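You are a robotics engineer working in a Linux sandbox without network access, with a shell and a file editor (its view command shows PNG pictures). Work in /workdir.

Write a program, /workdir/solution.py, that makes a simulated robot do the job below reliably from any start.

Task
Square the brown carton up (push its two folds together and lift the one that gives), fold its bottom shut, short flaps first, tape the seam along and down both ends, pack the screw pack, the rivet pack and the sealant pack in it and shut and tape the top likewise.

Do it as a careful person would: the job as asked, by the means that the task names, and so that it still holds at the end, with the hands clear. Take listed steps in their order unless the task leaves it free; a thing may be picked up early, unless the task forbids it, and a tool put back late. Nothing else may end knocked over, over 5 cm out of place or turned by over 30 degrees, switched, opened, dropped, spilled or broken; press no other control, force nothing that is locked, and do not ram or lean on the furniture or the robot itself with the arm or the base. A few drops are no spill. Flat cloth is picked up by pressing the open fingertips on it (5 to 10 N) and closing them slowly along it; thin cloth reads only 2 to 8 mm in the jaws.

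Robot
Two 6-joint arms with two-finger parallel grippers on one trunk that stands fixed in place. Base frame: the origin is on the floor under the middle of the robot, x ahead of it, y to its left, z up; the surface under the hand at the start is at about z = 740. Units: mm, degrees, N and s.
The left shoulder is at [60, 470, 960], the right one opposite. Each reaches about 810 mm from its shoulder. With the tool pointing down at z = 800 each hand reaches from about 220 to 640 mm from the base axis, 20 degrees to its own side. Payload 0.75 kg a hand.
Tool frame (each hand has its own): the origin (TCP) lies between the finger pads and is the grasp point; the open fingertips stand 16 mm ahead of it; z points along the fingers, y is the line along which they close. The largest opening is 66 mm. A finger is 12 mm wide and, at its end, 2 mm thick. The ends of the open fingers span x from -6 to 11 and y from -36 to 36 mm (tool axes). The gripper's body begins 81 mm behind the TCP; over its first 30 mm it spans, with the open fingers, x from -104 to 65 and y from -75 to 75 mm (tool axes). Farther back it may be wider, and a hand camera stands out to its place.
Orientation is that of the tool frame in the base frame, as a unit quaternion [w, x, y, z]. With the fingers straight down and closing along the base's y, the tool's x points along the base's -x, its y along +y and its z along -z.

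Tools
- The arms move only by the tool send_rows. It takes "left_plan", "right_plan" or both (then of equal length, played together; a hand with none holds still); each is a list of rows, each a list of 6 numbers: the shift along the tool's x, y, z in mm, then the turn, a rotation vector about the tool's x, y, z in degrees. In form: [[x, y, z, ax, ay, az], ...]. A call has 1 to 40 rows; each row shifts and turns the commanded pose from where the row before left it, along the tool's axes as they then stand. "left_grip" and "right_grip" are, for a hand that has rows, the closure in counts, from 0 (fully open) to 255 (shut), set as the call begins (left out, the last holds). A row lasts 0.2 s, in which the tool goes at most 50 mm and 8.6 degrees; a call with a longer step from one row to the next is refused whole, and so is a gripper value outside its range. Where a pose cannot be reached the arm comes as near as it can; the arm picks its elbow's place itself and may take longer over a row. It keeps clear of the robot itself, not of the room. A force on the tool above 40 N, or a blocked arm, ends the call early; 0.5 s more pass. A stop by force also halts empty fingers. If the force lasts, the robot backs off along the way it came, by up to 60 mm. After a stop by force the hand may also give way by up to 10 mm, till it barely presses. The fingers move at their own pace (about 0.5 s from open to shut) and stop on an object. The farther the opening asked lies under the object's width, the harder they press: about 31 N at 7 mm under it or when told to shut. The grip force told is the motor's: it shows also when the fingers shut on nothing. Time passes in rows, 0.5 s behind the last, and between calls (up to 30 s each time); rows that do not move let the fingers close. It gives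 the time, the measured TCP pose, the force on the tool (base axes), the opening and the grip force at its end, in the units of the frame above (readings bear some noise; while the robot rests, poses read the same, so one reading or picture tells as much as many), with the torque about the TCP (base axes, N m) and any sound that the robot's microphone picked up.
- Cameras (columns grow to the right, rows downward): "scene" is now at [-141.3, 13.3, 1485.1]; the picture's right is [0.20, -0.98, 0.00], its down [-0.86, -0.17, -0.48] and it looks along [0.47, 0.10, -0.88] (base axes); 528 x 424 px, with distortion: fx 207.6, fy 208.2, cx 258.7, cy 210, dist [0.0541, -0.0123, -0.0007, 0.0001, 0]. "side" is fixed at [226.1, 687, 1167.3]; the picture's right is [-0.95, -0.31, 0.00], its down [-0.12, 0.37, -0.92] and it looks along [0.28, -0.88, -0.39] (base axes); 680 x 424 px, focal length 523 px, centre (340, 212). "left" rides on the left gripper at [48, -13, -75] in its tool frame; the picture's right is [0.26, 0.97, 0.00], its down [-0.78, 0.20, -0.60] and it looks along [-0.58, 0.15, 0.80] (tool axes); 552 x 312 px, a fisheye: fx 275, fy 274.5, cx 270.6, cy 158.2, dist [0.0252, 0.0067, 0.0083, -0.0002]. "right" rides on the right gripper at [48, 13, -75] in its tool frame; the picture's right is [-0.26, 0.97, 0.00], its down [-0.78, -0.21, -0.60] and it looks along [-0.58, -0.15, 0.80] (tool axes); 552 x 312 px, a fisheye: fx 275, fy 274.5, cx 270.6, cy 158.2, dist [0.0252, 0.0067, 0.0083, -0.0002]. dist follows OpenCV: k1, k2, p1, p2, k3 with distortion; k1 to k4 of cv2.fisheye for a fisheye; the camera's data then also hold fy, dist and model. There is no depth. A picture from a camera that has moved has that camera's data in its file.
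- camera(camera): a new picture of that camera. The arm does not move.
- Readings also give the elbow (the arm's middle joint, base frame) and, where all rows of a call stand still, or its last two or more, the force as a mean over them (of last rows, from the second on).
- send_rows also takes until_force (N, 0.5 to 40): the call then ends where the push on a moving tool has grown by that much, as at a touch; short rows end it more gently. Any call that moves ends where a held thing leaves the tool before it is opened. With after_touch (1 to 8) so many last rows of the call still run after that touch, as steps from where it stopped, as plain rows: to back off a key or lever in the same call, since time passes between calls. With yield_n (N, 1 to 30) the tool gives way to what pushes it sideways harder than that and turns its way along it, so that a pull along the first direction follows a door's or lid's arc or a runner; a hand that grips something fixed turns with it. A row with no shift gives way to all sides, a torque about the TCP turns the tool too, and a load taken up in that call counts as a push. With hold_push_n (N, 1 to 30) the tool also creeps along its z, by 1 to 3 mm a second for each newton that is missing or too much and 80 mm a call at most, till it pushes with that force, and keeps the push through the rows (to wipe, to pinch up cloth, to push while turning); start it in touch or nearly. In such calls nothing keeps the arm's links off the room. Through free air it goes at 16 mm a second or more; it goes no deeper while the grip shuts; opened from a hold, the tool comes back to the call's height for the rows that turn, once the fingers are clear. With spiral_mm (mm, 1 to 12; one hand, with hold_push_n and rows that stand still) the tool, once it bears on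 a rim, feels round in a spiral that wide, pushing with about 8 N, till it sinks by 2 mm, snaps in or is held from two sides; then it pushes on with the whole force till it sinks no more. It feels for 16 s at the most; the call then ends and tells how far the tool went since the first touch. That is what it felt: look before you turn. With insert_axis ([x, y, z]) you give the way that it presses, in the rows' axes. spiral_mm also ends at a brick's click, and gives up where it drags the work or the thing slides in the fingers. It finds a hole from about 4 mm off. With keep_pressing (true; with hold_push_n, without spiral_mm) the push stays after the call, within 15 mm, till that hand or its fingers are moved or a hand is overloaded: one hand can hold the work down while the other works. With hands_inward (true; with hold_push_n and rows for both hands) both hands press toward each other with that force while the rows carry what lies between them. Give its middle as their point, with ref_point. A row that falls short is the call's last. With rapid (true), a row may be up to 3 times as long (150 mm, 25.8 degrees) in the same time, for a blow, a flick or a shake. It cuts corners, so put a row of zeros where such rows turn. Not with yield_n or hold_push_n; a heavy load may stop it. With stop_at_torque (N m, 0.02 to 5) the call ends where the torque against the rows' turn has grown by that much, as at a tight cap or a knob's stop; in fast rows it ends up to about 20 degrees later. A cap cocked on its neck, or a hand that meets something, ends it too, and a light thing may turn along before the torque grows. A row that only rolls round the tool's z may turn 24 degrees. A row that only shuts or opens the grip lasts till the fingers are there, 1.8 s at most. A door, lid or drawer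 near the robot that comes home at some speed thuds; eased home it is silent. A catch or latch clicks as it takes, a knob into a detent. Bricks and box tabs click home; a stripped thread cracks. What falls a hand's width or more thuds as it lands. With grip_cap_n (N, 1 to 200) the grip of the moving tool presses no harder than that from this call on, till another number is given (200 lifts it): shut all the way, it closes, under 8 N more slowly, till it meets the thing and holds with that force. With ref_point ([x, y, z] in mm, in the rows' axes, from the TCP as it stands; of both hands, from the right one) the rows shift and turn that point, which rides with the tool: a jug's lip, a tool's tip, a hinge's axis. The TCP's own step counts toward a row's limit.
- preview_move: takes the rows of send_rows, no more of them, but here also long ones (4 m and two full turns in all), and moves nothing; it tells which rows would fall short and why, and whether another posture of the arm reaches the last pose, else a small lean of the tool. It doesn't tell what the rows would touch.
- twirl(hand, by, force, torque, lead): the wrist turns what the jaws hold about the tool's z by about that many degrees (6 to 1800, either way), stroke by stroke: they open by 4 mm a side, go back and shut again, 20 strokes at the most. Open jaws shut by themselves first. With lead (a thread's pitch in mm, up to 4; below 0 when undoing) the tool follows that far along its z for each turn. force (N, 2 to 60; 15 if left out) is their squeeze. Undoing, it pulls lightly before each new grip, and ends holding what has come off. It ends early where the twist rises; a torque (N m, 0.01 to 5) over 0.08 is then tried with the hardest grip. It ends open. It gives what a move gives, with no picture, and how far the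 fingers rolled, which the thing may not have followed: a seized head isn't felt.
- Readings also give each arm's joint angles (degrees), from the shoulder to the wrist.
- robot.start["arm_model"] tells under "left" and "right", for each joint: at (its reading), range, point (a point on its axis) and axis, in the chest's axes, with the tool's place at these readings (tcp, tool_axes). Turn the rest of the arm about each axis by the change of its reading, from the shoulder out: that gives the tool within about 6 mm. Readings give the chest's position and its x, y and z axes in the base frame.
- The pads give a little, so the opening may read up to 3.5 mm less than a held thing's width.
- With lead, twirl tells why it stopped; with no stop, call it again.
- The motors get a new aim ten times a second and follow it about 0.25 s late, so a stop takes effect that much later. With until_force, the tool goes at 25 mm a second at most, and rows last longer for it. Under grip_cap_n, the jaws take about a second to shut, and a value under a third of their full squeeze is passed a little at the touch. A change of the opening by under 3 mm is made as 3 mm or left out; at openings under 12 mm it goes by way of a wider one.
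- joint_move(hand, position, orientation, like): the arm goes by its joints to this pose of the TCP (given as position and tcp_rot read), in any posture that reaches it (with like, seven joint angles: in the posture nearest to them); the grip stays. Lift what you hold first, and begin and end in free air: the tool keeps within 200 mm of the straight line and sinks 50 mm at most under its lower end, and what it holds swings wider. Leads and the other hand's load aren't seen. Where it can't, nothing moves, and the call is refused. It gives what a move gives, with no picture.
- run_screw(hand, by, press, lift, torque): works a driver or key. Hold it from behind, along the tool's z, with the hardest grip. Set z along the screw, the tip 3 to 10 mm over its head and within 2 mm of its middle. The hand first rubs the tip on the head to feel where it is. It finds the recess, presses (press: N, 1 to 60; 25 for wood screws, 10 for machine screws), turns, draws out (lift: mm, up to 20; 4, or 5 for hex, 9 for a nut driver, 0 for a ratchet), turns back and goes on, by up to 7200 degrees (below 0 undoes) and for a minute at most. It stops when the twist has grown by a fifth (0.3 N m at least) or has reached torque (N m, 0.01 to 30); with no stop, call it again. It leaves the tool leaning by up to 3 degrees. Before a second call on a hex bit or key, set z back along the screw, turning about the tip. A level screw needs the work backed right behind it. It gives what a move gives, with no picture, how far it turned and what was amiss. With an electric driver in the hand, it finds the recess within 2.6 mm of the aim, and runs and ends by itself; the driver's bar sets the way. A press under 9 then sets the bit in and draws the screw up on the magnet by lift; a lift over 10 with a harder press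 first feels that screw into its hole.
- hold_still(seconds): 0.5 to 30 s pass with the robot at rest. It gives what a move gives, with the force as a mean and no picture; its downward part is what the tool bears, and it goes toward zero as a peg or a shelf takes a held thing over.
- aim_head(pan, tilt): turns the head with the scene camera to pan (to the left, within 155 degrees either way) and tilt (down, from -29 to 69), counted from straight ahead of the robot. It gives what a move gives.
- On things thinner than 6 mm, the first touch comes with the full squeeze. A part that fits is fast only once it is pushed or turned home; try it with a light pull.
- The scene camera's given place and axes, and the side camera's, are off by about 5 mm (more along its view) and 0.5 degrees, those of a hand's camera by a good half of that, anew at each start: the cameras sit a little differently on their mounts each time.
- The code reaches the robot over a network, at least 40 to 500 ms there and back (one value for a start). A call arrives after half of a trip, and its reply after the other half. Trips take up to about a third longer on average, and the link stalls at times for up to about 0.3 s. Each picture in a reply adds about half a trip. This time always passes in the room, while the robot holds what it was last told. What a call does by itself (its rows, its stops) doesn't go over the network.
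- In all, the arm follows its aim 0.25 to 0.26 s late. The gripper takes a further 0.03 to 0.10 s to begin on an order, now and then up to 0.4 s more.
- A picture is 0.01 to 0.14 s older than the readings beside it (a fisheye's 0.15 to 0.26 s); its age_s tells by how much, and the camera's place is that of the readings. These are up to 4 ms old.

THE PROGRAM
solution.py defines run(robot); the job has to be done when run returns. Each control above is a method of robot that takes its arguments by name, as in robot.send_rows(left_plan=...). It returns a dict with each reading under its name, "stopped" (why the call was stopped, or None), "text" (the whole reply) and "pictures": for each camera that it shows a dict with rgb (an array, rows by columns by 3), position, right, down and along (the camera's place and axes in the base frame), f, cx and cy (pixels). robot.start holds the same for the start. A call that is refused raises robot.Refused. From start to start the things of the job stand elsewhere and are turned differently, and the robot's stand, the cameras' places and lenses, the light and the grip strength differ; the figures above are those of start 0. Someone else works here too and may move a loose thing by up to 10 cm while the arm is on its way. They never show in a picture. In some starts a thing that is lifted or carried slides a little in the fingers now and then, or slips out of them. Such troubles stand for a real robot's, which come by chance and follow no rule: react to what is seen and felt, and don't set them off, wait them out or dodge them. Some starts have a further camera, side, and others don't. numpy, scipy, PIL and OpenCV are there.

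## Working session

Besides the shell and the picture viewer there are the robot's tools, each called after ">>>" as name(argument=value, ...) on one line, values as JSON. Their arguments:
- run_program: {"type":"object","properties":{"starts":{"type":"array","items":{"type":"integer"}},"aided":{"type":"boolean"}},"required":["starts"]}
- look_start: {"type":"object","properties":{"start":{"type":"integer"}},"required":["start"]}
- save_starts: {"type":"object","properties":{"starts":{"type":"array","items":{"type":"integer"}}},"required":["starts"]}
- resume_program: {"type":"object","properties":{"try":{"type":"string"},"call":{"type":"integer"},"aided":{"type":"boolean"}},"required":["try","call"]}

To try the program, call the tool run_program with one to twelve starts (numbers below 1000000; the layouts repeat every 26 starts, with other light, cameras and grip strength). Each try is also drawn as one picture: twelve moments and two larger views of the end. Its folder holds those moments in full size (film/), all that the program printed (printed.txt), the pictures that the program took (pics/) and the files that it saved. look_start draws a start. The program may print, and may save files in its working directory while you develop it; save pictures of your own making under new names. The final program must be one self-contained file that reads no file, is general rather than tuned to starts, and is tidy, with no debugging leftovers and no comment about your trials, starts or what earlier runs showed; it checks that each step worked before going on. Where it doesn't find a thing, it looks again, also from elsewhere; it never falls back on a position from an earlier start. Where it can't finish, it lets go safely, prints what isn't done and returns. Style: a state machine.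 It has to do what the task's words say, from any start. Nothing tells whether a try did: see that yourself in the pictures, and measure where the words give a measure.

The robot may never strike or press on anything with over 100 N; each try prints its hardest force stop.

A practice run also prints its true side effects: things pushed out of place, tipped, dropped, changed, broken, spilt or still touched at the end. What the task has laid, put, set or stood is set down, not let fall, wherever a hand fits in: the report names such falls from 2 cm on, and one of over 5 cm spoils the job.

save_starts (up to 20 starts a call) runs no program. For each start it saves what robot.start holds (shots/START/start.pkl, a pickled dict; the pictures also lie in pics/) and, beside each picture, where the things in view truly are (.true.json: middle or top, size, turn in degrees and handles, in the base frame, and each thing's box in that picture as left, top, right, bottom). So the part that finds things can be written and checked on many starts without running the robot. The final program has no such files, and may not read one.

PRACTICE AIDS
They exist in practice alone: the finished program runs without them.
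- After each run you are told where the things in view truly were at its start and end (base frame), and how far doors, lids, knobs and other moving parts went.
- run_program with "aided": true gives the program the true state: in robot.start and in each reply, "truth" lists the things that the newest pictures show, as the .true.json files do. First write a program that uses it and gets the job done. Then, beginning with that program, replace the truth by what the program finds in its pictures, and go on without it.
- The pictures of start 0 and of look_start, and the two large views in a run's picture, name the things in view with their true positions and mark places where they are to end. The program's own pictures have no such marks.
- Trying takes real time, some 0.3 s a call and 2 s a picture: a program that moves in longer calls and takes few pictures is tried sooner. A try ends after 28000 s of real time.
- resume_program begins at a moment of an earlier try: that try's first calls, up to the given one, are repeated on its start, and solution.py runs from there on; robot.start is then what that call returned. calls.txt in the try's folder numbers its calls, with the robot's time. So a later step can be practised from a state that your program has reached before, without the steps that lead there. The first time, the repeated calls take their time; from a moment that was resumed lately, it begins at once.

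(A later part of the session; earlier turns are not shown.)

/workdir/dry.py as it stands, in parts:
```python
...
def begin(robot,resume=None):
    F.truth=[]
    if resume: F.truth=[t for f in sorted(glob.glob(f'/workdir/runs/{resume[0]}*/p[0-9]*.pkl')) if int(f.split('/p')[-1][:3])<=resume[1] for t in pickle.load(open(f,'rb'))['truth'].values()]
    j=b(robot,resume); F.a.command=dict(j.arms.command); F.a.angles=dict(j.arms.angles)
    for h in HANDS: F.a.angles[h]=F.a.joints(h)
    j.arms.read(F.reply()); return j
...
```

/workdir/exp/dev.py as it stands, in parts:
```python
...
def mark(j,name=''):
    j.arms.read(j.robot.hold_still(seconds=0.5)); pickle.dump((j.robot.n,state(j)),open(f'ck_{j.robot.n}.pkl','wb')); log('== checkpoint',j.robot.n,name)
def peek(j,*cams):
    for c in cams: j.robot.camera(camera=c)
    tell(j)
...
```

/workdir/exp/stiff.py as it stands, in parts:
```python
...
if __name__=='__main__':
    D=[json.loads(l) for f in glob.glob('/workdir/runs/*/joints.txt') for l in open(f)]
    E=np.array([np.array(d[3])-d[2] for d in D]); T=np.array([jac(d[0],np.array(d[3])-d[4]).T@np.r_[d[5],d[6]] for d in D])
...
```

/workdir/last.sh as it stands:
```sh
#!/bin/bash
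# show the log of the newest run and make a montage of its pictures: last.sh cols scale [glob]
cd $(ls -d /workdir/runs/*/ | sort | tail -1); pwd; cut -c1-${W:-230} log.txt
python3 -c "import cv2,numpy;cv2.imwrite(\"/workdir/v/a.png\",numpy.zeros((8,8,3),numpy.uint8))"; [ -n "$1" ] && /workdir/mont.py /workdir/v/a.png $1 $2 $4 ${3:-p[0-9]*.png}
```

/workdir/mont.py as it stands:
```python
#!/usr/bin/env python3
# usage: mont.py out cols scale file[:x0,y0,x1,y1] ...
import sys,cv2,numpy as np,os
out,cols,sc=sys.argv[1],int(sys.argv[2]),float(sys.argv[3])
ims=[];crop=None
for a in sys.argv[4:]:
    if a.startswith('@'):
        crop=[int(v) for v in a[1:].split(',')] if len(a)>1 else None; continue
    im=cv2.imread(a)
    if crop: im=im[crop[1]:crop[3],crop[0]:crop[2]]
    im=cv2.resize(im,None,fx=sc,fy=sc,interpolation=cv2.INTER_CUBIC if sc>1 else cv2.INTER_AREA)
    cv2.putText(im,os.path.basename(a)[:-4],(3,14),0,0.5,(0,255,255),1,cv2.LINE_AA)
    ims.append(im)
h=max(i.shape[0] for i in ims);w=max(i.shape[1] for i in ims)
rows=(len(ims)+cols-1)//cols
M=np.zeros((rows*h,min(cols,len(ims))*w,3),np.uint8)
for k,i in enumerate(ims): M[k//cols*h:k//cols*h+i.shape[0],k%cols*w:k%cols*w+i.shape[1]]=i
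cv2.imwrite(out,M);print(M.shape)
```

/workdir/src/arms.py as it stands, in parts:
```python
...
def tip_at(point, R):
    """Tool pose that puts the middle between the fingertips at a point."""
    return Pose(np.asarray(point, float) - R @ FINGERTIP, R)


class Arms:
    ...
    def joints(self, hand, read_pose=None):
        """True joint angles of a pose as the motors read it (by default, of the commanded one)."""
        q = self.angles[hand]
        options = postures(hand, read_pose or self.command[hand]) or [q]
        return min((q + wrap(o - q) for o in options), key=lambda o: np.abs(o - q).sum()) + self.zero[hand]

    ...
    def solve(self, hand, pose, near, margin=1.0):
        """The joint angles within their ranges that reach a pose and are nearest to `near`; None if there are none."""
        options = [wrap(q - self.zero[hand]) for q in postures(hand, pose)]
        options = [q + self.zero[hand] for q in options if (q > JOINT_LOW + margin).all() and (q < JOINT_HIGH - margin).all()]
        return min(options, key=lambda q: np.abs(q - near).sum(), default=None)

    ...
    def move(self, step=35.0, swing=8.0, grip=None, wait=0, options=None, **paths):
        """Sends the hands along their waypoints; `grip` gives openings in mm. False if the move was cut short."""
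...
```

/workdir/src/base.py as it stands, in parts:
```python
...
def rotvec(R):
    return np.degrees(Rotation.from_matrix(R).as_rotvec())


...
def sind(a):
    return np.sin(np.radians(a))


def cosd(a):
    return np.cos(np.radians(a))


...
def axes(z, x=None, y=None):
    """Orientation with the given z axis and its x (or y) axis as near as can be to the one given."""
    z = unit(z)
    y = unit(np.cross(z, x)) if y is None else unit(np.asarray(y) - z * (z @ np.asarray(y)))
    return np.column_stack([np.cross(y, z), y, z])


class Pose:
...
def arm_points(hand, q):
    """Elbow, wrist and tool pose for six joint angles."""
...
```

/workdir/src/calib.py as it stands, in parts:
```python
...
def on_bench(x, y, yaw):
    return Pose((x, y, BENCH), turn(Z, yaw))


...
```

```bash
cd /workdir && cat src/view.py src/calib.py; ls runs; cat runs/027*/log.txt | cut -c1-200; ls runs/026*/ runs/027*/
```

```text
# ---------------------------------------------------------------- cameras

class View:
    """A picture with the camera that took it."""

    def __init__(self, picture):
        self.rgb = np.asarray(picture["rgb"], np.uint8)
        R = np.column_stack([picture["right"], picture["down"], picture["along"]])
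        self.pose = Pose(picture["position"], Rotation.from_matrix(R).as_matrix())
        self.focal = vec(picture["f"], picture.get("fy", picture["f"]))
        self.centre = vec(picture["cx"], picture["cy"])
        self.fisheye = picture.get("model") == "fisheye"
        self.dist = np.array(list(picture.get("dist", [])) + [0.0] * 5)[:5]
        self.smooth = cv2.GaussianBlur(self.rgb.astype(np.float32), (0, 0), 0.7) + 4
        logs = np.log(self.smooth)
        self.red, self.yellow = logs[..., 0] - logs[..., 1], logs[..., 1] - logs[..., 2]
        self.brown, self.off_brown = 0.55 * self.red + 0.83 * self.yellow, 0.83 * self.red - 0.55 * self.yellow
        self.light = self.smooth.max(2) / np.float32(np.percentile(self.smooth, 85))
        self.card = (ramp(self.brown, 0.21, 0.29) * ramp(self.brown, 0.66, 0.58) * ramp(np.abs(self.off_brown), 0.08, 0.05)
                     * ramp(self.light, 0.15, 0.25))
        self.dark = cv2.morphologyEx(((self.light < 0.55) & (self.brown < 0.25)).astype(np.float32), cv2.MORPH_OPEN,
                                     np.ones((5, 5)))

    def project(self, points):
        c = (np.asarray(points, float) - self.pose.p) @ self.pose.R
        k = self.dist
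        if self.fisheye:
            r = np.maximum(np.hypot(c[..., 0], c[..., 1]), 1e-9)
            t = np.arctan2(r, c[..., 2])
            s = t * (1 + k[0] * t ** 2 + k[1] * t ** 4 + k[2] * t ** 6 + k[3] * t ** 8) / r
            return c[..., :2] * s[..., None] * self.focal + self.centre
        depth = np.maximum(c[..., 2], 1e-3)
        x, y = c[..., 0] / depth, c[..., 1] / depth
        r2 = np.minimum(x * x + y * y, 4.0)
        s = 1 + k[0] * r2 + k[1] * r2 ** 2 + k[4] * r2 ** 3
        u = x * s + 2 * k[2] * x * y + k[3] * (r2 + 2 * x * x)
        v = y * s + k[2] * (r2 + 2 * y * y) + 2 * k[3] * x * y
        return np.stack([u, v], -1) * self.focal + self.centre

    def rays(self, pixels):
        pixels = np.asarray(pixels, float)
        K = np.array([[self.focal[0], 0, self.centre[0]], [0, self.focal[1], self.centre[1]], [0, 0, 1]])
        flat = pixels.reshape(-1, 1, 2)
        n = cv2.fisheye.undistortPoints(flat, K, self.dist[:4]) if self.fisheye else cv2.undistortPoints(flat, K, self.dist)
        d = np.concatenate([n.reshape(-1, 2), np.ones((len(flat), 1))], 1) @ self.pose.R.T
        return (d / np.linalg.norm(d, axis=1, keepdims=True)).reshape(pixels.shape[:-1] + (3,))

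    def at_height(self, pixels, z):
        d = self.rays(pixels)
        return self.pose.p + d * ((z - self.pose.p[2]) / d[..., 2])[..., None]

    def ground_map(self, image, pose, half, cell):
        """An image of this view laid out on the x-y plane of a pose: rows along x, columns along y."""
        x, y = np.meshgrid(*(np.arange(-h, h + cell / 2, cell) for h in half), indexing="ij")
        return sample(image, self.project(pose @ np.stack([x, y, 0 * x], -1)))


def sample(image, pixels, outside=0):
    pixels = np.asarray(pixels, np.float32)
    grid = pixels if pixels.ndim == 3 else pixels[None]
    values = cv2.remap(image, grid[..., 0], grid[..., 1], cv2.INTER_LINEAR, borderValue=outside)
    return values if pixels.ndim == 3 else values[0]


def ramp(value, zero, one):
    return np.clip((value - zero) / (one - zero), 0, 1)
# ---------------------------------------------------------------- fitting outlines to pictures

BENCH = 740.0
MOUNT = {"left": Pose((48.2, -12.9, -74.4), from_rotvec((-31.13, -23.98, 72.42))),
         "right": Pose((48.2, 12.9, -74.4), from_rotvec((-25.68, -33.38, 100.82)))}


def on_bench(x, y, yaw):
    return Pose((x, y, BENCH), turn(Z, yaw))


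def nudge(pose, change):
    return pose @ Pose(change[:3], from_rotvec(change[3:6]))


class Outline:
    """Points on straight edges, each with the edge's direction and the side on which the outside lies."""

    def __init__(self, edges):
        rows = [(vec(*a) + f * (vec(*b) - a), unit(vec(*b) - a), out)
                for a, b, out, count in edges for f in (np.arange(count) + 0.5) / count]
        self.points, self.along, self.out = np.array(rows, float).transpose(1, 0, 2)

    def in_view(self, view, pose):
        pixels = view.project(pose @ self.points)
        along = view.project(pose @ (self.points + self.along)) - pixels
        normals = np.stack([-along[:, 1], along[:, 0]], 1) / (np.linalg.norm(along, axis=1, keepdims=True) + 1e-9)
        out = view.project(pose @ (self.points + self.out)) - pixels
        return pixels, normals * np.sign((out * normals).sum(1))[:, None]


class Scan:
    """Looks for an edge along short lines that cross the expected one."""

    def __init__(self, pixels, normals, reach):
        self.pixels, self.normals, self.reach = pixels, normals, reach
        self.steps = np.arange(-reach, reach + 0.1, 0.5)

    def __call__(self, image, offset, outside=0):
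        return sample(image, self.pixels[:, None] + (self.steps + offset)[None, :, None] * self.normals[:, None], outside)

    def border(self, mask, depth):
        """How much like the mask's border each place is."""
        return np.mean([self(mask, -d) - self(mask, d) for d in np.arange(0.5, depth)], 0)

    def contrast(self, view):
        return np.sqrt(np.linalg.norm(self(view.smooth, 1) - self(view.smooth, -1), axis=2) / 60)

    def best(self, score, least):
        """The lines that have an edge, its pixel on each, and their normals."""
        j = (score * np.exp(-0.5 * (self.steps / (1.5 * self.reach)) ** 2)).argmax(1)
        i = np.flatnonzero((score[np.arange(len(j)), j] > least) & (j > 0) & (j < len(self.steps) - 1))
        a, b, c = (score[i, j[i] + k] for k in (-1, 0, 1))
        along = self.steps[j[i]] + 0.5 * np.clip(0.5 * (a - c) / np.minimum(a - 2 * b + c, -1e-6), -1, 1)
        return i, self.pixels[i] + along[:, None] * self.normals[i], self.normals[i]


def flat_outline(slots):
    """Edges of the flat carton's upper layer, from the middle of the wall that lies underneath."""
    edges = []
    for s in (-1, 1):
        edges += [((-116.7, 50 * s, 7.4), (-116.7, 132.5 * s, 7.4), -X, 8), ((-116.7, 132.5 * s, 7.4), (47, 132.5 * s, 13.1), s * Y, 14),
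                  ((52.8, 136.3 * s, 13.3), (287, 136.3 * s, 13.3), s * Y, 20), ((287, 52 * s, 13.3), (287, 136.3 * s, 13.3), X, 8)]
        if slots:
            edges += [((47, 52 * s, 13.1), (47, 132 * s, 13.1), X, 8), ((52.8, 52 * s, 13.3), (52.8, 132 * s, 13.3), -X, 8)]
    return Outline(edges)


FLAT_RIM, FLAT_TOP, FLAT_MIDDLE = flat_outline(False), flat_outline(True), vec(85, 0, 12)
FINGERS = Outline([edge for s in (-1, 1) for edge in (((-3.5, 34 * s, 12), (-14, 36.7 * s, -20), -X, 8),
                                                      ((10.5, 38 * s, 8), (17.3, 48.5 * s, -22.3), X, 8))])


def match_flat(view, pose, reach):
    """Points of the flat carton's outline with the pixels and normals of the edges found near them."""
    outline = FLAT_RIM if reach > 6 else FLAT_TOP
    scan = Scan(*outline.in_view(view, pose), reach)
    if reach > 6:
        score = scan.border(view.card, 8)
    else:
        score = scan.contrast(view) * (scan(view.card, -2) > 0.6) * (scan(view.light, -2) > 0.85 * scan(view.light, -7))
    i, pixels, normals = scan.best(score * (scan(view.dark, 4, 1) < 0.5), 0.45)
    return outline.points[i], pixels, normals


def misses(view, pose, matches):
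    points, pixels, normals = matches
    return ((view.project(pose @ points) - pixels) * normals).sum(1)


def search_flat(view):
    """The flat carton's pose on the bench from one picture of the whole bench, or None."""
    best = (0.55, None)
    for yaw in range(-180, 0, 3):
        frame = on_bench(450, -200, yaw) + 12 * Z
        card = view.ground_map(view.card, frame, (800, 800), 8)
        score = 2.1 * cv2.blur(card, (33, 51)) - 1.5 * cv2.blur(card, (39, 57))
        i, j = np.unravel_index(score.argmax(), score.shape)
        if score[i, j] > best[0]:
            best = (score[i, j], frame @ Pose((8 * i - 800, 8 * j - 800, 0)))
    if best[1] is None:
        return None

    def slot_darkness(pose):
        strips = [view.ground_map(view.light, pose @ Pose((50, y, 13)), (16, 35), 2).mean(1) for y in (-92, 92)]
        return sum(np.median(strip) - strip.min() for strip in strips)

    return max((refine_flat(view, best[1] @ Pose(R=turn(Z, half)) @ Pose(-FLAT_MIDDLE)) for half in (0, 180)), key=slot_darkness)


def refine_flat(view, pose):
    start = vec(*pose.p[:2], heading(pose.R[:, 0]))
    x = start
    for reach in (8, 4, 2.5):
        matches = match_flat(view, on_bench(*x), reach)
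        x = least_squares(lambda x: np.r_[misses(view, on_bench(*x), matches) * 5 / reach, (x - start) / 30], x, loss="cauchy").x
    return on_bench(*x)


class Calibration:
    """Finds the joints' zero errors and the cameras' seats from pictures of the flat carton and of the fingers."""

    ARM_SPREAD = vec(1.8, 0.9, 0.9, 4, 2.5, 4, 3, 3, 5, 0.35, 0.35, 0.35)
    SPREAD = np.r_[ARM_SPREAD, ARM_SPREAD, 5, 5, 8, 0.5, 0.5, 0.5, 40, 40, 5]

    def __init__(self, scene, flat):
        self.scene, self.scene_pose, self.first_flat = scene, scene.pose, flat
        self.shots = []
        self.x = np.zeros(len(self.SPREAD))
        self.apply(self.x)

    def apply(self, x):
        x = x * self.SPREAD
        self.zero = {h: x[12 * k:12 * k + 6] for k, h in enumerate(HANDS)}
        self.mount = {h: nudge(MOUNT[h], x[12 * k + 6:]) for k, h in enumerate(HANDS)}
        self.scene_error = x[24:30]
        self.scene.pose = nudge(self.scene_pose, self.scene_error)
        self.flat = self.first_flat @ Pose((x[30], x[31], 0), turn(Z, x[32]))
        self.tools = [arm_points(hand, q + self.zero[hand])[2] for hand, q, _, _, _ in self.shots]
        for tool, (hand, _, view, _, _) in zip(self.tools, self.shots):
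            view.pose = tool @ self.mount[hand]

    def add(self, hand, q, view):
        """Takes in a hand camera's picture at read joint angles q, if the carton can be made out in it."""
        view.pose = MOUNT[hand]
        scan = Scan(*FINGERS.in_view(view, Pose()), 26)
        i, pixels, normals = scan.best(scan.border(view.light, 2) * (scan(view.dark, -4) > 0.5) * (scan(view.dark, -8) > 0.5)
                                       * (scan(view.dark, 5) + scan(view.dark, 14) < 0.5), 0.15)
        fingers = FINGERS.points[i], pixels, normals
        told, change = arm_points(hand, q + self.zero[hand])[2] @ self.mount[hand], np.zeros(6)
        for reach in (45, 25, 15, 8, 5, 3, 2.5):
            view.pose = nudge(told, change)
            matches = match_flat(view, self.flat, reach)

            def residuals(c):
                view.pose = nudge(told, c)
                return np.r_[misses(view, self.flat, matches) * 5 / reach, c[:3] / 15, c[3:] / 5]

            change = least_squares(residuals, change, loss="cauchy").x
        view.pose = nudge(told, change)
        good = np.abs(misses(view, self.flat, matches)) < 1.0
        if good.sum() >= 70:
            self.shots.append((hand, q, view, tuple(m[good] for m in matches), fingers))

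    def residuals(self, x):
        self.apply(x)
        parts = [x, misses(self.scene, self.flat, self.scene_matches)]
        for tool, (_, _, view, carton, fingers) in zip(self.tools, self.shots):
            parts += [misses(view, self.flat, carton) / 3, misses(view, tool, fingers) / 3]
        return np.concatenate(parts)

    def solve(self):
        """Fits all pictures together and drops those that disagree with the others."""
        while True:
            self.apply(self.x)
            self.scene_matches = match_flat(self.scene, refine_flat(self.scene, self.flat), 2.5)
            for loss in ("soft_l1", "cauchy"):
                self.x = least_squares(self.residuals, self.x, loss=loss, max_nfev=12).x
            self.apply(self.x)
            errors = [np.abs(misses(view, self.flat, carton)).mean() for _, _, view, carton, _ in self.shots]
            if max(errors, default=0) < 1.6:
                return errors
            del self.shots[int(np.argmax(errors))]
003_start0
004_start0
005_start9
006_start9
008_start12
009_start12
009_start18
009_start23
010_start75
011_start75
012_start75
013_start75
014_start75
015_start75
016_start75
017_start75
018_start75
019_start75
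020_start75
021_start75
022_start75
023_start75
024_start75
025_start75
026_start75
027_start75
#89 t146 R[483 -170 969] e[1 -2 6] a0 F[2 1 2] w2.7
#90 t147 R[482 -171 965] e[0 -3 2] a0 F[-1 -1 0] w44.8
#91 t149 R[483 -169 1056] e[1 -2 -7] a1 F[8 4 2] w44.8
   truth@92: [carton 332 -98 876 y-93 t90] lw=68 rw=68
#93 t153 L[417 63 1046] e[-1 4 2] a0 F[-5 4 -1] w44.8 R[399 -327 1063] e[1 -1 -2] a1 F[5 0 0] w44.8
#94 t155 L[419 36 997] e[2 2 8] a1 F[1 0 3] w44.8 R[400 -304 996] e[0 -3 6] a1 F[0 0 1] w44.8
#95 t157 L[418 -14 990] e[4 5 1] a0 F[-6 6 -1] w44.8 R[401 -253 989] e[-1 -5 0] a1 F[-3 -2 -1] w44.8
   truth@97: [carton 325 -125 876 y-64 t90] lw=58 rw=58
#98 t162 L[417 -40 976] e[5 5 2] a1 F[-7 8 -2] w44.8 R[403 -228 976] e[0 -5 2] a1 F[-4 -3 -1] w44.8
   truth@100: [carton 320 -130 876 y-44 t90] lw=40 rw=40
#101 t165 L[414 2 983] e[-1 -3 -7] a1 F[6 -6 -1] w44.8 R[402 -272 989] e[1 0 -0] a0 F[4 2 -0] w44.8
   truth@103: [carton 320 -132 876 y-44 t90] lw=47 rw=47
#104 t169 L[416 -57 943] e[4 5 2] a1 F[-7 10 -2] w44.8 R[405 -210 943] e[0 -5 2] a1 F[-5 -3 1] w44.8
   truth@106: [carton 324 -134 876 y-32 t90] lw=33 rw=33
#107 t172 L[412 -35 972] e[-1 -2 -11] a1 F[7 -7 -1] w44.8 R[404 -232 980] e[1 1 -3] a1 F[5 2 0] w44.8
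   truth@109: [carton 330 -158 877 y-32 t89] lw=50 rw=50
#110 t176 L[418 -58 941] e[6 2 20] a2 F[-7 11 7] w45.2 R[410 -208 941] e[6 -1 19] a3 F[-4 -4 14] w44.5
   truth@112: [carton 332 -145 876 y-28 t90] ftf=-3 lw=34 rbf=3 rw=34
#113 t179 L[412 -50 957] e[0 -2 -13] a1 F[9 -9 -0] w44.8 R[405 -219 968] e[1 -1 -2] a1 F[6 2 -1] w44.8
   truth@115: [carton 327 -158 889 y-29 t92] lw=41 rw=41
#116 t183 L[417 -58 941] e[5 -5 36] a4 F[-4 5 14] w44.8 R[409 -204 940] e[6 10 35] a5 F[-7 -3 23] w44.5
   truth@118: [carton 331 -142 876 y-28 t90] ftf=-5 lw=33 rbf=4 rw=33
#119 t186 L[411 -60 941] e[-1 -2 -12] a1 F[8 -10 0] w44.8 R[406 -209 950] e[2 -1 -4] a1 F[6 3 -2] w44.8
   truth@121: [carton 327 -149 878 y-27 t91] lw=34 rw=34
== checkpoint 122 
runs/026_start75/:
calls.txt
ck_88.pkl
ck_92.pkl
film
film.png
joints.txt
log.txt
p075_side.pkl
p075_side.png
p077_side.pkl
p077_side.png
p079_side.pkl
p079_side.png
p081_side.pkl
p081_side.png
p083_side.pkl
p083_side.png
p085_side.pkl
p085_side.png
p087_side.pkl
p087_side.png
p091_side.pkl
p091_side.png
pics
printed.txt
solution.py

runs/027_start75/:
calls.txt
ck_122.pkl
film
film.png
joints.txt
log.txt
p092_side.pkl
p092_side.png
p096_side.pkl
p096_side.png
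p097_scene.pkl
p097_scene.png
p099_side.pkl
p099_side.png
p100_scene.pkl
p100_scene.png
p102_side.pkl
p102_side.png
p103_scene.pkl
p103_scene.png
p105_side.pkl
p105_side.png
p106_scene.pkl
p106_scene.png
p108_side.pkl
p108_side.png
p109_scene.pkl
p109_scene.png
p111_side.pkl
p111_side.png
p112_scene.pkl
p112_scene.png
p114_side.pkl
p114_side.png
p115_scene.pkl
p115_scene.png
p117_side.pkl
p117_side.png
p118_scene.pkl
p118_scene.png
p120_side.pkl
p120_side.png
p121_scene.pkl
p121_scene.png
pics
printed.txt
solution.py
```

View /workdir/start0/pics/000_side.png

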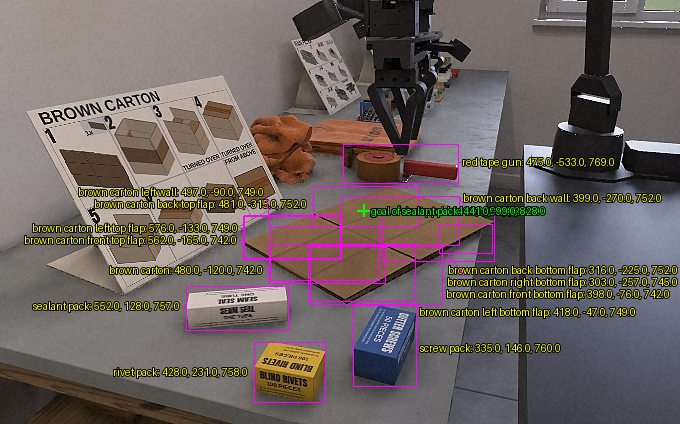

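```bash
cd /workdir && cat > solution.py <<'EOF'
import sys; sys.path.insert(0,'/workdir/exp')
from geo import *
def run(robot):
    j=begin(robot,('026',88)); a=j.arms
    T=a.aim('right'); a.move(right=[T+25*Z,T+vec(-10,85,25),T+vec(-10,85,3)],step=15)
    T=a.at('right'); B=on_bench(*T.p[:2],-92)@Pose((0,-86.8,0)); j.box=B
    def P(s,phi,r=55,off=2):
        t=55-max(phi,0)*.27; u=r*sind(phi)-off*cosd(phi); v=r*cosd(phi)+off*sind(phi)
        return B@tip_at((s*(121.8-u),-10,183.2+v),axes((-s*sind(t),0,-cosd(t)),x=s*X))
    a.move(left=a.solve('left',P(-1,0,110,90),PARK),grip=dict(left=45))
    a.move(left=P(-1,0,55,60))
    a.move(left=P(-1,0,55,15),step=6); peek(j,'side')
    last=0
    for top in (0.1,20,50,90,110,130):
        a.move(step=6,left=[P(-1,f) for f in np.linspace(last,top,5)]); peek(j,'side','scene'); last=top
        if top>50:
            last=top-70
            a.move(step=10,left=[P(-1,f,off=6) for f in np.linspace(top,last,5)]); peek(j,'side','scene')
    mark(j)
EOF
./dry.py -v
```

```text
t3 r [ 484 -165 961] [ 35 34 58 1 87 -52] |J5|>83
t7 l [ 403 63 1053] [ 35 13 92 61 52 -85] |J5|>52
t8 l [404 34 997] [ 38 20 94 66 45 -91] |J5|>45
t10 l [402 -11 998] [ 43 25 85 63 43 -85] |J5|>43
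t12 l [402 -24 998] [ 44 26 82 62 43 -82] |J5|>43
t14 l [400 -45 997] [ 46 30 74 50 45 -70] |J5|>43
t17 l [396 -73 983] [ 50 37 60 36 52 -55] |J5|>45
t19 l [394 -92 948] [ 53 49 41 23 65 -43] |J5|>52
t22 l [400 -42 998] [ 46 29 75 50 46 -70] |J5|>46
t26 l [393 -92 929] [ 54 54 33 19 72 -40] |J5|>45
t28 l [398 -62 992] [ 49 34 65 40 50 -59] |J5|>50
t32 l [392 -85 912] [ 55 58 26 15 78 -38] |J5|>50
t35 l [396 -78 979] [ 51 40 55 32 56 -51] |J5|>56
dry ok, time 35
```

>>> resume_program(try="026_start75", call=88, aided=true)

```text
start 75: the program crashed; ended at 179 s after 29 calls; force stops 0; side effects: parcel back bottom is still touched; parcel left bottom is still touched; picture: runs/028_start75/film.png
truly, at the start (base frame, mm): brown carton middle [426.0, -145.0, 742.0], turned -90.0 degrees; screw pack middle [327.0, 110.0, 760.0], turned -103.0 degrees; brown carton inside top [382.0, -145.0, 828.0], turned -90.0 degrees; rivet pack middle [467.0, 156.0, 758.0], turned -95.0 degrees; sealant pack middle [556.0, 111.0, 757.0], turned -10.0 degrees; brown carton left wall middle [426.0, -110.0, 749.0], turned to 2.0 degrees (shut 90.0, open 0.0); brown carton left bottom flap middle [336.0, -110.0, 749.0], turned to 0.0 degrees (shut 90.0, open 0.0); brown carton front bottom flap middle [333.0, -145.0, 742.0], turned to 0.0 degrees (shut 90.0, open 0.0); brown carton back wall middle [427.0, -315.0, 752.0], turned to 178.0 degrees (shut 90.0, open 0.0); brown carton back bottom flap middle [334.0, -315.0, 752.0], turned to 0.0 degrees (shut 90.0, open 0.0); brown carton left top flap middle [516.0, -109.0, 749.0], turned to 0.0 degrees (shut 90.0, open 0.0); brown carton front top flap middle [520.0, -144.0, 742.0], turned to 0.0 degrees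 (shut 90.0, open 0.0); brown carton right bottom flap middle [338.0, -350.0, 745.0], turned to -0.0 degrees (shut 90.0, open 0.0); brown carton right wall middle [428.0, -350.0, 745.0], turned to 2.0 degrees (shut 90.0, open 0.0); brown carton back top flap middle [521.0, -314.0, 752.0], turned to 0.0 degrees (shut 90.0, open 0.0); brown carton right top flap middle [517.0, -349.0, 745.0], turned to -0.0 degrees (shut 90.0, open 0.0)
truly, at the end (base frame, mm): brown carton middle [346.0, -271.0, 876.0], turned -94.0 degrees; screw pack middle [327.0, 110.0, 760.0], turned -103.0 degrees; rivet pack middle [467.0, 156.0, 758.0], turned -95.0 degrees; sealant pack middle [556.0, 111.0, 757.0], turned -10.0 degrees; brown carton back bottom flap middle [490.0, -176.0, 970.0], turned to -0.5 degrees (shut 90.0, open 0.0); brown carton left wall middle [424.0, -102.0, 876.0], turned to 127.8 degrees (shut 90.0, open 0.0); brown carton left bottom flap middle [426.0, -104.0, 966.0], turned to 3.5 degrees (shut 90.0, open 0.0); brown carton back wall middle [490.0, -176.0, 876.0], turned to 52.2 degrees (shut 90.0, open 0.0); brown carton left top flap middle [424.0, -102.0, 787.0], turned to 0.0 degrees (shut 90.0, open 0.0); brown carton front bottom flap middle [346.0, -271.0, 970.0], turned to 0.2 degrees (shut 90.0, open 0.0); brown carton back top flap middle [489.0, -176.0, 783.0], turned to 1.3 degrees (shut 90.0, open 0.0); brown carton right bottom flap middle [412.0, -345.0, 966.0], turned to -0.0 degrees (shut 90.0, open 0.0); brown carton right wall middle [412.0, -345.0, 876.0], turned to 127.8 degrees (shut 90.0, open 0.0); brown carton front top flap middle [346.0, -271.0, 783.0], turned to 0.1 degrees (shut 90.0, open 0.0); brown carton right top flap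 middle [412.0, -345.0, 787.0], turned to -0.0 degrees (shut 90.0, open 0.0); carton leaflet middle [850.0, -39.0, 873.0], turned -104.0 degrees
truly, parts that move: brown carton left wall turns from 90 (shut) to 0 (open) degrees: 2 at the start, 2 to 133.7 on the way, 127.8 at the end; brown carton left bottom flap turns from 90 (shut) to 0 (open) degrees: 0 at the start, 0 to 7.7 on the way, 3.5 at the end; brown carton front bottom flap turns from 90 (shut) to 0 (open) degrees: 0 at the start, 0 to 0.2 on the way, 0.2 at the end; brown carton back wall turns from 90 (shut) to 0 (open) degrees: 178 at the start, 46.3 to 178 on the way, 52.2 at the end; brown carton back bottom flap turns from 90 (shut) to 0 (open) degrees: 0 at the start, -1.6 to 0.4 on the way, -0.5 at the end; brown carton left top flap turns from 90 (shut) to 0 (open) degrees: 0 at the start, 0 to 0 on the way, 0 at the end; brown carton front top flap turns from 90 (shut) to 0 (open) degrees: 0 at the start, 0 to 1.2 on the way, 0.1 at the end; brown carton right bottom flap turns from 90 (shut) to 0 (open) degrees: -0 at the start, -0 to -0 on the way, -0 at the end
Traceback (most recent call last):
  File "solution.py", line 18, in run
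    a.move(step=10,left=[P(-1,f,off=6) for f in np.linspace(top,last,5)]); peek(j,'side','scene')
    ~~~~~~^^^^^^^^^^^^^^^^^^^^^^^^^^^^^^^^^^^^^^^^^^^^^^^^^^^^^^^^^^^^^^^
  File "/workdir/src/arms.py", line 93, in move
    rows = {h: r + r[-1:] * wait for h, r in self.trace(paths, step, swing).items()}
                                             ~~~~~~~~~~^^^^^^^^^^^^^^^^^^^^
  File "/workdir/src/arms.py", line 70, in trace
    raise Trouble(f"the {h} hand cannot get to {goal.p.round()}")
dev.Trouble: the left hand cannot get to [389. -88. 909.]
```

```bash
cd /workdir && ./last.sh 4 0.55 "p*_side.png"
```

```text
/workdir/runs/028_start75
#89 t146 R[483 -170 968] e[1 -2 7] a0 F[2 1 2] w2.7
#90 t150 L[395 58 1051] e[1 1 6] a1 F[0 0 2] w44.8
#91 t151 L[396 28 999] e[2 1 9] a1 F[1 0 2] w44.8
#92 t153 L[396 -12 991] e[4 7 1] a0 F[-6 7 -1] w44.8
   truth@93: [carton 315 -138 876 y-92 t90] lbf=3 lw=82 rw=82
#94 t156 L[395 -25 991] e[4 7 2] a0 F[-5 7 -0] w44.8
   truth@96: [carton 313 -154 876 y-92 t90] lbf=4 lw=87 rw=87
#97 t158 L[397 -43 989] e[7 8 1] a1 F[-6 7 -1] w44.8
   truth@99: [carton 313 -183 876 y-92 t90] lbf=8 lw=97 rw=97
#100 t161 L[397 -68 976] e[8 9 2] a1 F[-8 12 -1] w44.5
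   truth@102: [carton 327 -240 876 y-92 t90] lbf=8 lw=116 rw=116
#103 t164 L[395 -90 948] e[6 5 7] a0 F[-10 13 0] w44.5
   truth@105: [carton 353 -281 876 y-92 t90] lbf=4 lw=132 rw=132
#106 t167 L[391 -49 980] e[1 -1 -10] a1 F[6 -7 -1] w44.8
   truth@108: [carton 317 -203 877 y-92 t90] lw=102 rw=102
#109 t171 L[396 -90 935] e[7 3 13] a1 F[-8 13 3] w44.5
   truth@111: [carton 357 -285 876 y-93 t90] lbf=3 lw=134 rw=134
#112 t174 L[389 -68 973] e[-1 -1 -10] a1 F[6 -8 0] w44.8
   truth@114: [carton 327 -236 877 y-93 t90] lw=114 rw=114
#115 t179 L[393 -82 907] e[4 4 1] a1 F[-6 8 0] w44.8
   truth@117: [carton 346 -271 876 y-94 t90] lbf=4 lw=128 rw=128
(699, 1496, 3)
```

View /workdir/v/a.png

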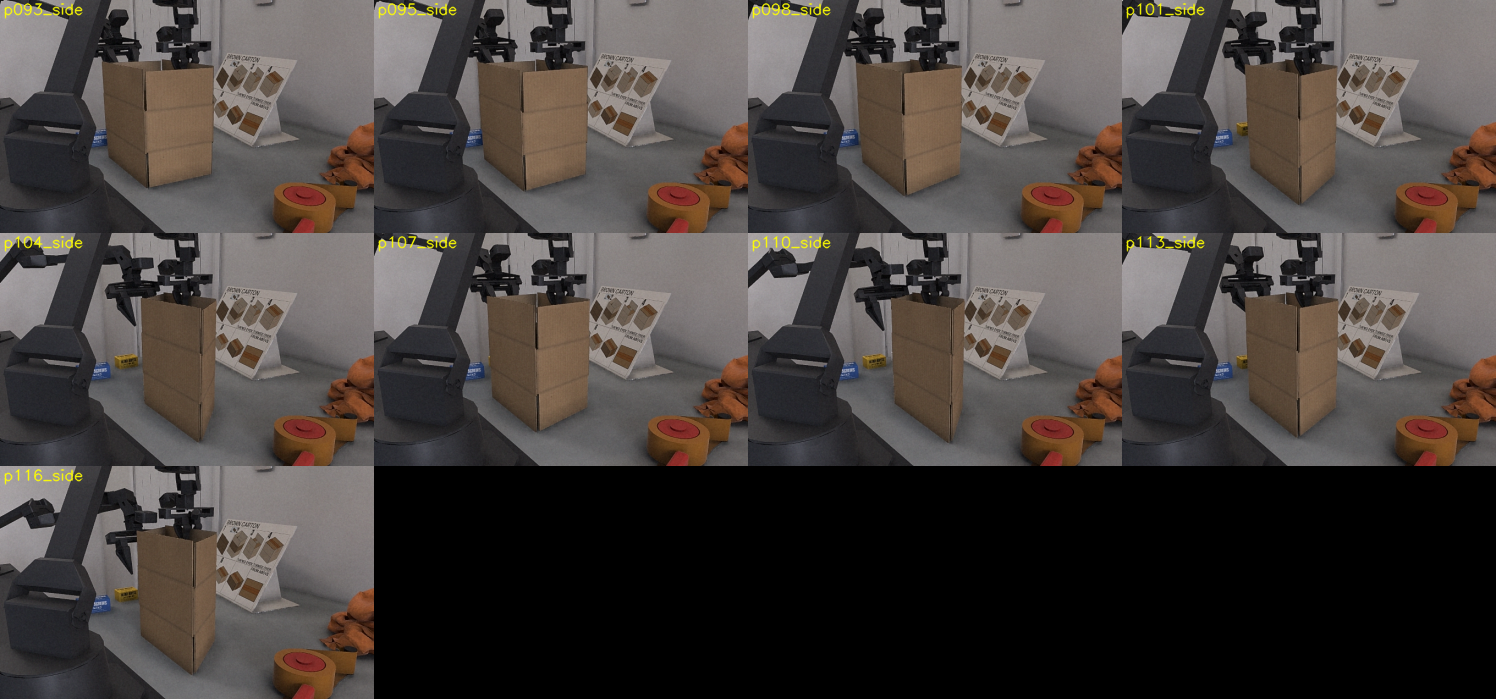

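```bash
cd /workdir
cat > solution.py <<'EOF'
import sys; sys.path.insert(0,'/workdir/exp')
from geo import *
def run(robot):
    j=begin(robot,('026',88)); a=j.arms
    T=a.aim('right'); a.move(right=[T+25*Z,T+vec(-10,85,25),T+vec(-10,85,3)],step=15)
    T=a.at('right'); B=on_bench(*T.p[:2],-92)@Pose((0,-86.8,0)); j.box=B
    def P(s,phi,off=4,up=0):
        r=np.interp(phi,(30,80),(70,52)); y=np.interp(phi,(30,80),(45,5))
        t=np.interp(phi,(0,130),(50,20)); u=r*sind(phi)-off*cosd(phi); v=r*cosd(phi)+off*sind(phi)
        return B@tip_at((s*(121.8-u),y,183.2+v+up),axes((-s*sind(t),0,-cosd(t)),x=s*X))
    a.move(left=a.solve('left',P(-1,0,70,40),PARK),grip=dict(left=0))
    a.move(left=P(-1,0,45))
    last=0
    for top in (0.1,15,30,60,90,110,130):
        a.move(step=6,left=[P(-1,f) for f in np.linspace(last,top,5)]); peek(j,'scene'); last=top
        if top>50:
            last=top-75
            a.move(step=10,left=[P(-1,f,off=8) for f in np.linspace(top,last,5)]); peek(j,'scene')
    a.move(left=P(-1,30,30,30)); peek(j,'scene','side')
    mark(j)
EOF
./dry.py
```

```text
Traceback (most recent call last):
  File "/workdir/./dry.py", line 37, in <module>
    runpy.run_path('/workdir/solution.py')['run'](F); print('dry ok, time',round(F.t))
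    ~~~~~~~~~~~~~~~~~~~~~~~~~~~~~~~~~~~~~~~~~~~~~^^^
  File "/workdir/solution.py", line 15, in run
    a.move(step=6,left=[P(-1,f) for f in np.linspace(last,top,5)]); peek(j,'scene'); last=top
    ~~~~~~^^^^^^^^^^^^^^^^^^^^^^^^^^^^^^^^^^^^^^^^^^^^^^^^^^^^^^^^
  File "/workdir/src/arms.py", line 93, in move
    rows = {h: r + r[-1:] * wait for h, r in self.trace(paths, step, swing).items()}
                                             ~~~~~~~~~~^^^^^^^^^^^^^^^^^^^^
  File "/workdir/src/arms.py", line 70, in trace
    raise Trouble(f"the {h} hand cannot get to {goal.p.round()}")
dev.Trouble: the left hand cannot get to [403. -89. 925.]
```

>>> resume_program(try="026_start75", call=88, aided=true)

```text
start 75: the program crashed; ended at 173 s after 17 calls; force stops 0; side effects: parcel back bottom is still touched; picture: runs/029_start75/film.png
truly, at the start (base frame, mm): brown carton middle [426.0, -145.0, 742.0], turned -90.0 degrees; screw pack middle [327.0, 110.0, 760.0], turned -103.0 degrees; brown carton inside top [382.0, -145.0, 828.0], turned -90.0 degrees; rivet pack middle [467.0, 156.0, 758.0], turned -95.0 degrees; sealant pack middle [556.0, 111.0, 757.0], turned -10.0 degrees; brown carton left wall middle [426.0, -110.0, 749.0], turned to 2.0 degrees (shut 90.0, open 0.0); brown carton left bottom flap middle [336.0, -110.0, 749.0], turned to 0.0 degrees (shut 90.0, open 0.0); brown carton front bottom flap middle [333.0, -145.0, 742.0], turned to 0.0 degrees (shut 90.0, open 0.0); brown carton back wall middle [427.0, -315.0, 752.0], turned to 178.0 degrees (shut 90.0, open 0.0); brown carton back bottom flap middle [334.0, -315.0, 752.0], turned to 0.0 degrees (shut 90.0, open 0.0); brown carton left top flap middle [516.0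, -109.0, 749.0], turned to 0.0 degrees (shut 90.0, open 0.0); brown carton front top flap middle [520.0, -144.0, 742.0], turned to 0.0 degrees (shut 90.0, open 0.0); brown carton right bottom flap middle [338.0, -350.0, 745.0], turned to -0.0 degrees (shut 90.0, open 0.0); brown carton right wall middle [428.0, -350.0, 745.0], turned to 2.0 degrees (shut 90.0, open 0.0); brown carton back top flap middle [521.0, -314.0, 752.0], turned to 0.0 degrees (shut 90.0, open 0.0); brown carton right top flap middle [517.0, -349.0, 745.0], turned to -0.0 degrees (shut 90.0, open 0.0)
truly, at the end (base frame, mm): brown carton middle [314.0, -142.0, 876.0], turned -91.0 degrees; screw pack middle [327.0, 110.0, 760.0], turned -103.0 degrees; brown carton inside top [400.0, -144.0, 921.0], turned -91.0 degrees; rivet pack middle [467.0, 156.0, 758.0], turned -95.0 degrees; sealant pack middle [556.0, 111.0, 757.0], turned -10.0 degrees; brown carton back bottom flap middle [485.0, -171.0, 970.0], turned to -0.5 degrees (shut 90.0, open 0.0); brown carton left bottom flap middle [399.0, -52.0, 963.0], turned to 24.4 degrees (shut 90.0, open 0.0); brown carton back wall middle [485.0, -171.0, 876.0], turned to 98.8 degrees (shut 90.0, open 0.0); brown carton left wall middle [402.0, -35.0, 876.0], turned to 81.2 degrees (shut 90.0, open 0.0); brown carton right bottom flap middle [396.0, -278.0, 966.0], turned to -0.0 degrees (shut 90.0, open 0.0); brown carton front bottom flap middle [313.0, -142.0, 970.0], turned to -1.6 degrees (shut 90.0, open 0.0); brown carton right wall middle [397.0, -278.0, 876.0], turned to 81.2 degrees (shut 90.0, open 0.0); brown carton back top flap middle [484.0, -171.0, 783.0], turned to 0.6 degrees (shut 90.0, open 0.0); brown carton left top flap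 middle [402.0, -35.0, 787.0], turned to 0.0 degrees (shut 90.0, open 0.0); brown carton right top flap middle [396.0, -278.0, 787.0], turned to -0.0 degrees (shut 90.0, open 0.0); brown carton front top flap middle [315.0, -142.0, 783.0], turned to 1.5 degrees (shut 90.0, open 0.0)
truly, parts that move: brown carton left wall turns from 90 (shut) to 0 (open) degrees: 2 at the start, 2 to 81.2 on the way, 81.2 at the end; brown carton left bottom flap turns from 90 (shut) to 0 (open) degrees: 0 at the start, 0 to 47.7 on the way, 24.4 at the end; brown carton front bottom flap turns from 90 (shut) to 0 (open) degrees: 0 at the start, -14 to 0.2 on the way, -1.6 at the end; brown carton back wall turns from 90 (shut) to 0 (open) degrees: 178 at the start, 98.8 to 178 on the way, 98.8 at the end; brown carton back bottom flap turns from 90 (shut) to 0 (open) degrees: 0 at the start, -0.7 to 0.3 on the way, -0.5 at the end; brown carton left top flap turns from 90 (shut) to 0 (open) degrees: 0 at the start, 0 to 0 on the way, 0 at the end; brown carton front top flap turns from 90 (shut) to 0 (open) degrees: 0 at the start, 0 to 2.2 on the way, 1.5 at the end; brown carton right bottom flap turns from 90 (shut) to 0 (open) degrees: -0 at the start, -0 to -0 on the way, -0 at the end
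Traceback (most recent call last):
  File "solution.py", line 15, in run
    a.move(step=6,left=[P(-1,f) for f in np.linspace(last,top,5)]); peek(j,'scene'); last=top
    ~~~~~~^^^^^^^^^^^^^^^^^^^^^^^^^^^^^^^^^^^^^^^^^^^^^^^^^^^^^^^^
  File "/workdir/src/arms.py", line 93, in move
    rows = {h: r + r[-1:] * wait for h, r in self.trace(paths, step, swing).items()}
                                             ~~~~~~~~~~^^^^^^^^^^^^^^^^^^^^
  File "/workdir/src/arms.py", line 70, in trace
    raise Trouble(f"the {h} hand cannot get to {goal.p.round()}")
dev.Trouble: the left hand cannot get to [404. -92. 925.]
```

```bash
cd /workdir && ./last.sh 4 1.5 "p*_scene.png" @130,110,330,290
```

```text
/workdir/runs/029_start75
#89 t146 R[483 -170 968] e[1 -2 7] a0 F[2 1 2] w2.7
#90 t150 L[447 37 1047] e[-1 4 1] a1 F[-7 4 -2] w0.0
#91 t150 L[448 11 1009] e[0 3 3] a0 F[-5 4 -0] w0.0
#92 t153 L[454 -24 1007] e[8 9 1] a1 F[-7 9 -2] w0.0
   truth@93: [carton 327 -100 876 y-92 t90] lbf=6 lw=68 rw=68
#94 t155 L[463 -35 1006] e[18 16 1] a2 F[-7 11 -1] w0.0
   truth@95: [carton 327 -100 876 y-92 t90] lbf=10 lw=68 rw=68
#96 t157 L[472 -47 1003] e[27 23 3] a3 F[-7 14 0] w0.0
   truth@97: [carton 326 -101 876 y-92 t90] fbf=-4 lbf=15 lw=68 rw=68
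#98 t160 L[465 -59 987] e[45 30 16] a5 F[0 10 4] w0.0
   truth@99: [carton 324 -104 876 y-91 t90] fbf=-10 lbf=28 lw=68 rw=68
#100 t163 L[446 -13 992] e[-1 -3 -9] a1 F[7 -6 -0] w0.0
   truth@101: [carton 319 -119 876 y-91 t90] lbf=12 lw=73 rw=73
#102 t169 L[446 -73 976] e[42 20 34] a6 F[0 8 13] w0.0
   truth@103: [carton 317 -124 876 y-91 t90] fbf=-14 lbf=48 lw=75 rw=75
#104 t173 L[443 -50 994] e[-2 -3 -12] a1 F[9 -9 0] w0.0
   truth@105: [carton 314 -142 876 y-91 t90] lbf=24 lw=81 rw=81
(540, 1200, 3)
```

View /workdir/v/a.png

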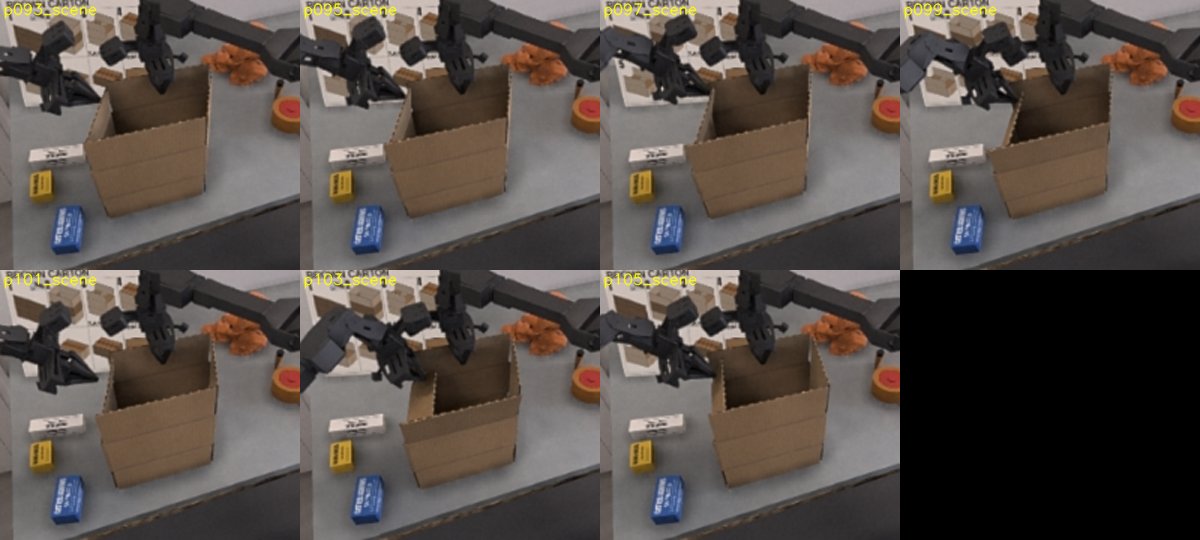

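```bash
cd /workdir && cat exp/stiff.py && cat > exp/stiff2.py <<'EOF'
import sys; sys.path.insert(0,'/workdir/exp')
from dev import *
def jac(h,q):
    T=arm_points(h,q)[2]; J=[]
    for i in range(6):
        U=arm_points(h,q+0.01*np.eye(6)[i])[2]; J.append(np.r_[(U.p-T.p)/1000,np.radians(rotvec(U.R@T.R.T))]/np.radians(.01))
    return np.array(J).T
D=[json.loads(l) for f in glob.glob('/workdir/runs/*/joints.txt') for l in open(f)]
img=np.full((640,1260,3),255,np.uint8)
for h,n,qc,q,z,F,T in D:
    qc,q,z=map(np.array,(qc,q,z)); tau=-jac(h,q-z).T@np.r_[F,T]; d=(qc-q)
    for i in range(6):
        sx=35; sy=(14 if i<3 else 35 if i<5 else 150); ox,oy=210+420*(i%3),160+320*(i//3)
        cv2.circle(img,(int(ox+np.clip(d[i]*sx,-205,205)),int(oy-np.clip(tau[i]*sy,-155,155))),2,(255,0,0) if h=='left' else (0,0,255),-1)
for i in range(6):
    sx=35; sy=(14 if i<3 else 35 if i<5 else 150); ox,oy=210+420*(i%3),160+320*(i//3)
    cv2.line(img,(ox-200,oy),(ox+200,oy),(0,0,0)); cv2.line(img,(ox,oy-150),(ox,oy+150),(0,0,0))
    for k in range(-5,6): cv2.line(img,(ox+k*sx,oy-3),(ox+k*sx,oy+3),(0,0,0))
    K=(80,80,80,40,40,10)[i]; cv2.line(img,(ox-5*sx,int(oy+np.radians(5)*K*sy)),(ox+5*sx,int(oy-np.radians(5)*K*sy)),(0,160,0)); cv2.putText(img,f'J{i+1} K={K}',(ox-200,oy-130),0,.5,(0,0,0))
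cv2.imwrite('/workdir/v/a.png',img); print(len(D))
EOF
python3 exp/stiff2.py
```

```text
import sys; sys.path.insert(0,'/workdir/exp')
from dev import *
def jac(h,q):
    T=arm_points(h,q)[2]; J=[]
    for k in range(6):
        U=arm_points(h,q+np.eye(6)[k]*.01)[2]; J.append(np.r_[(U.p-T.p)/1000,np.radians(rotvec(U.R@T.R.T))]/np.radians(.01))
    return np.array(J).T
if __name__=='__main__':
    D=[json.loads(l) for f in glob.glob('/workdir/runs/*/joints.txt') for l in open(f)]
    E=np.array([np.array(d[3])-d[2] for d in D]); T=np.array([jac(d[0],np.array(d[3])-d[4]).T@np.r_[d[5],d[6]] for d in D])
    np.set_printoptions(precision=2)
    for k in range(6):
        c=np.polyfit(E[:,k],T[:,k],1); print(k+1,'Nm/deg',c,'Nm/rad',round(c[0]*57.3),'res',np.std(np.polyval(c,E[:,k])-T[:,k]).round(2),np.sort(E[:,k])[::max(1,len(E)//16)])
90
```

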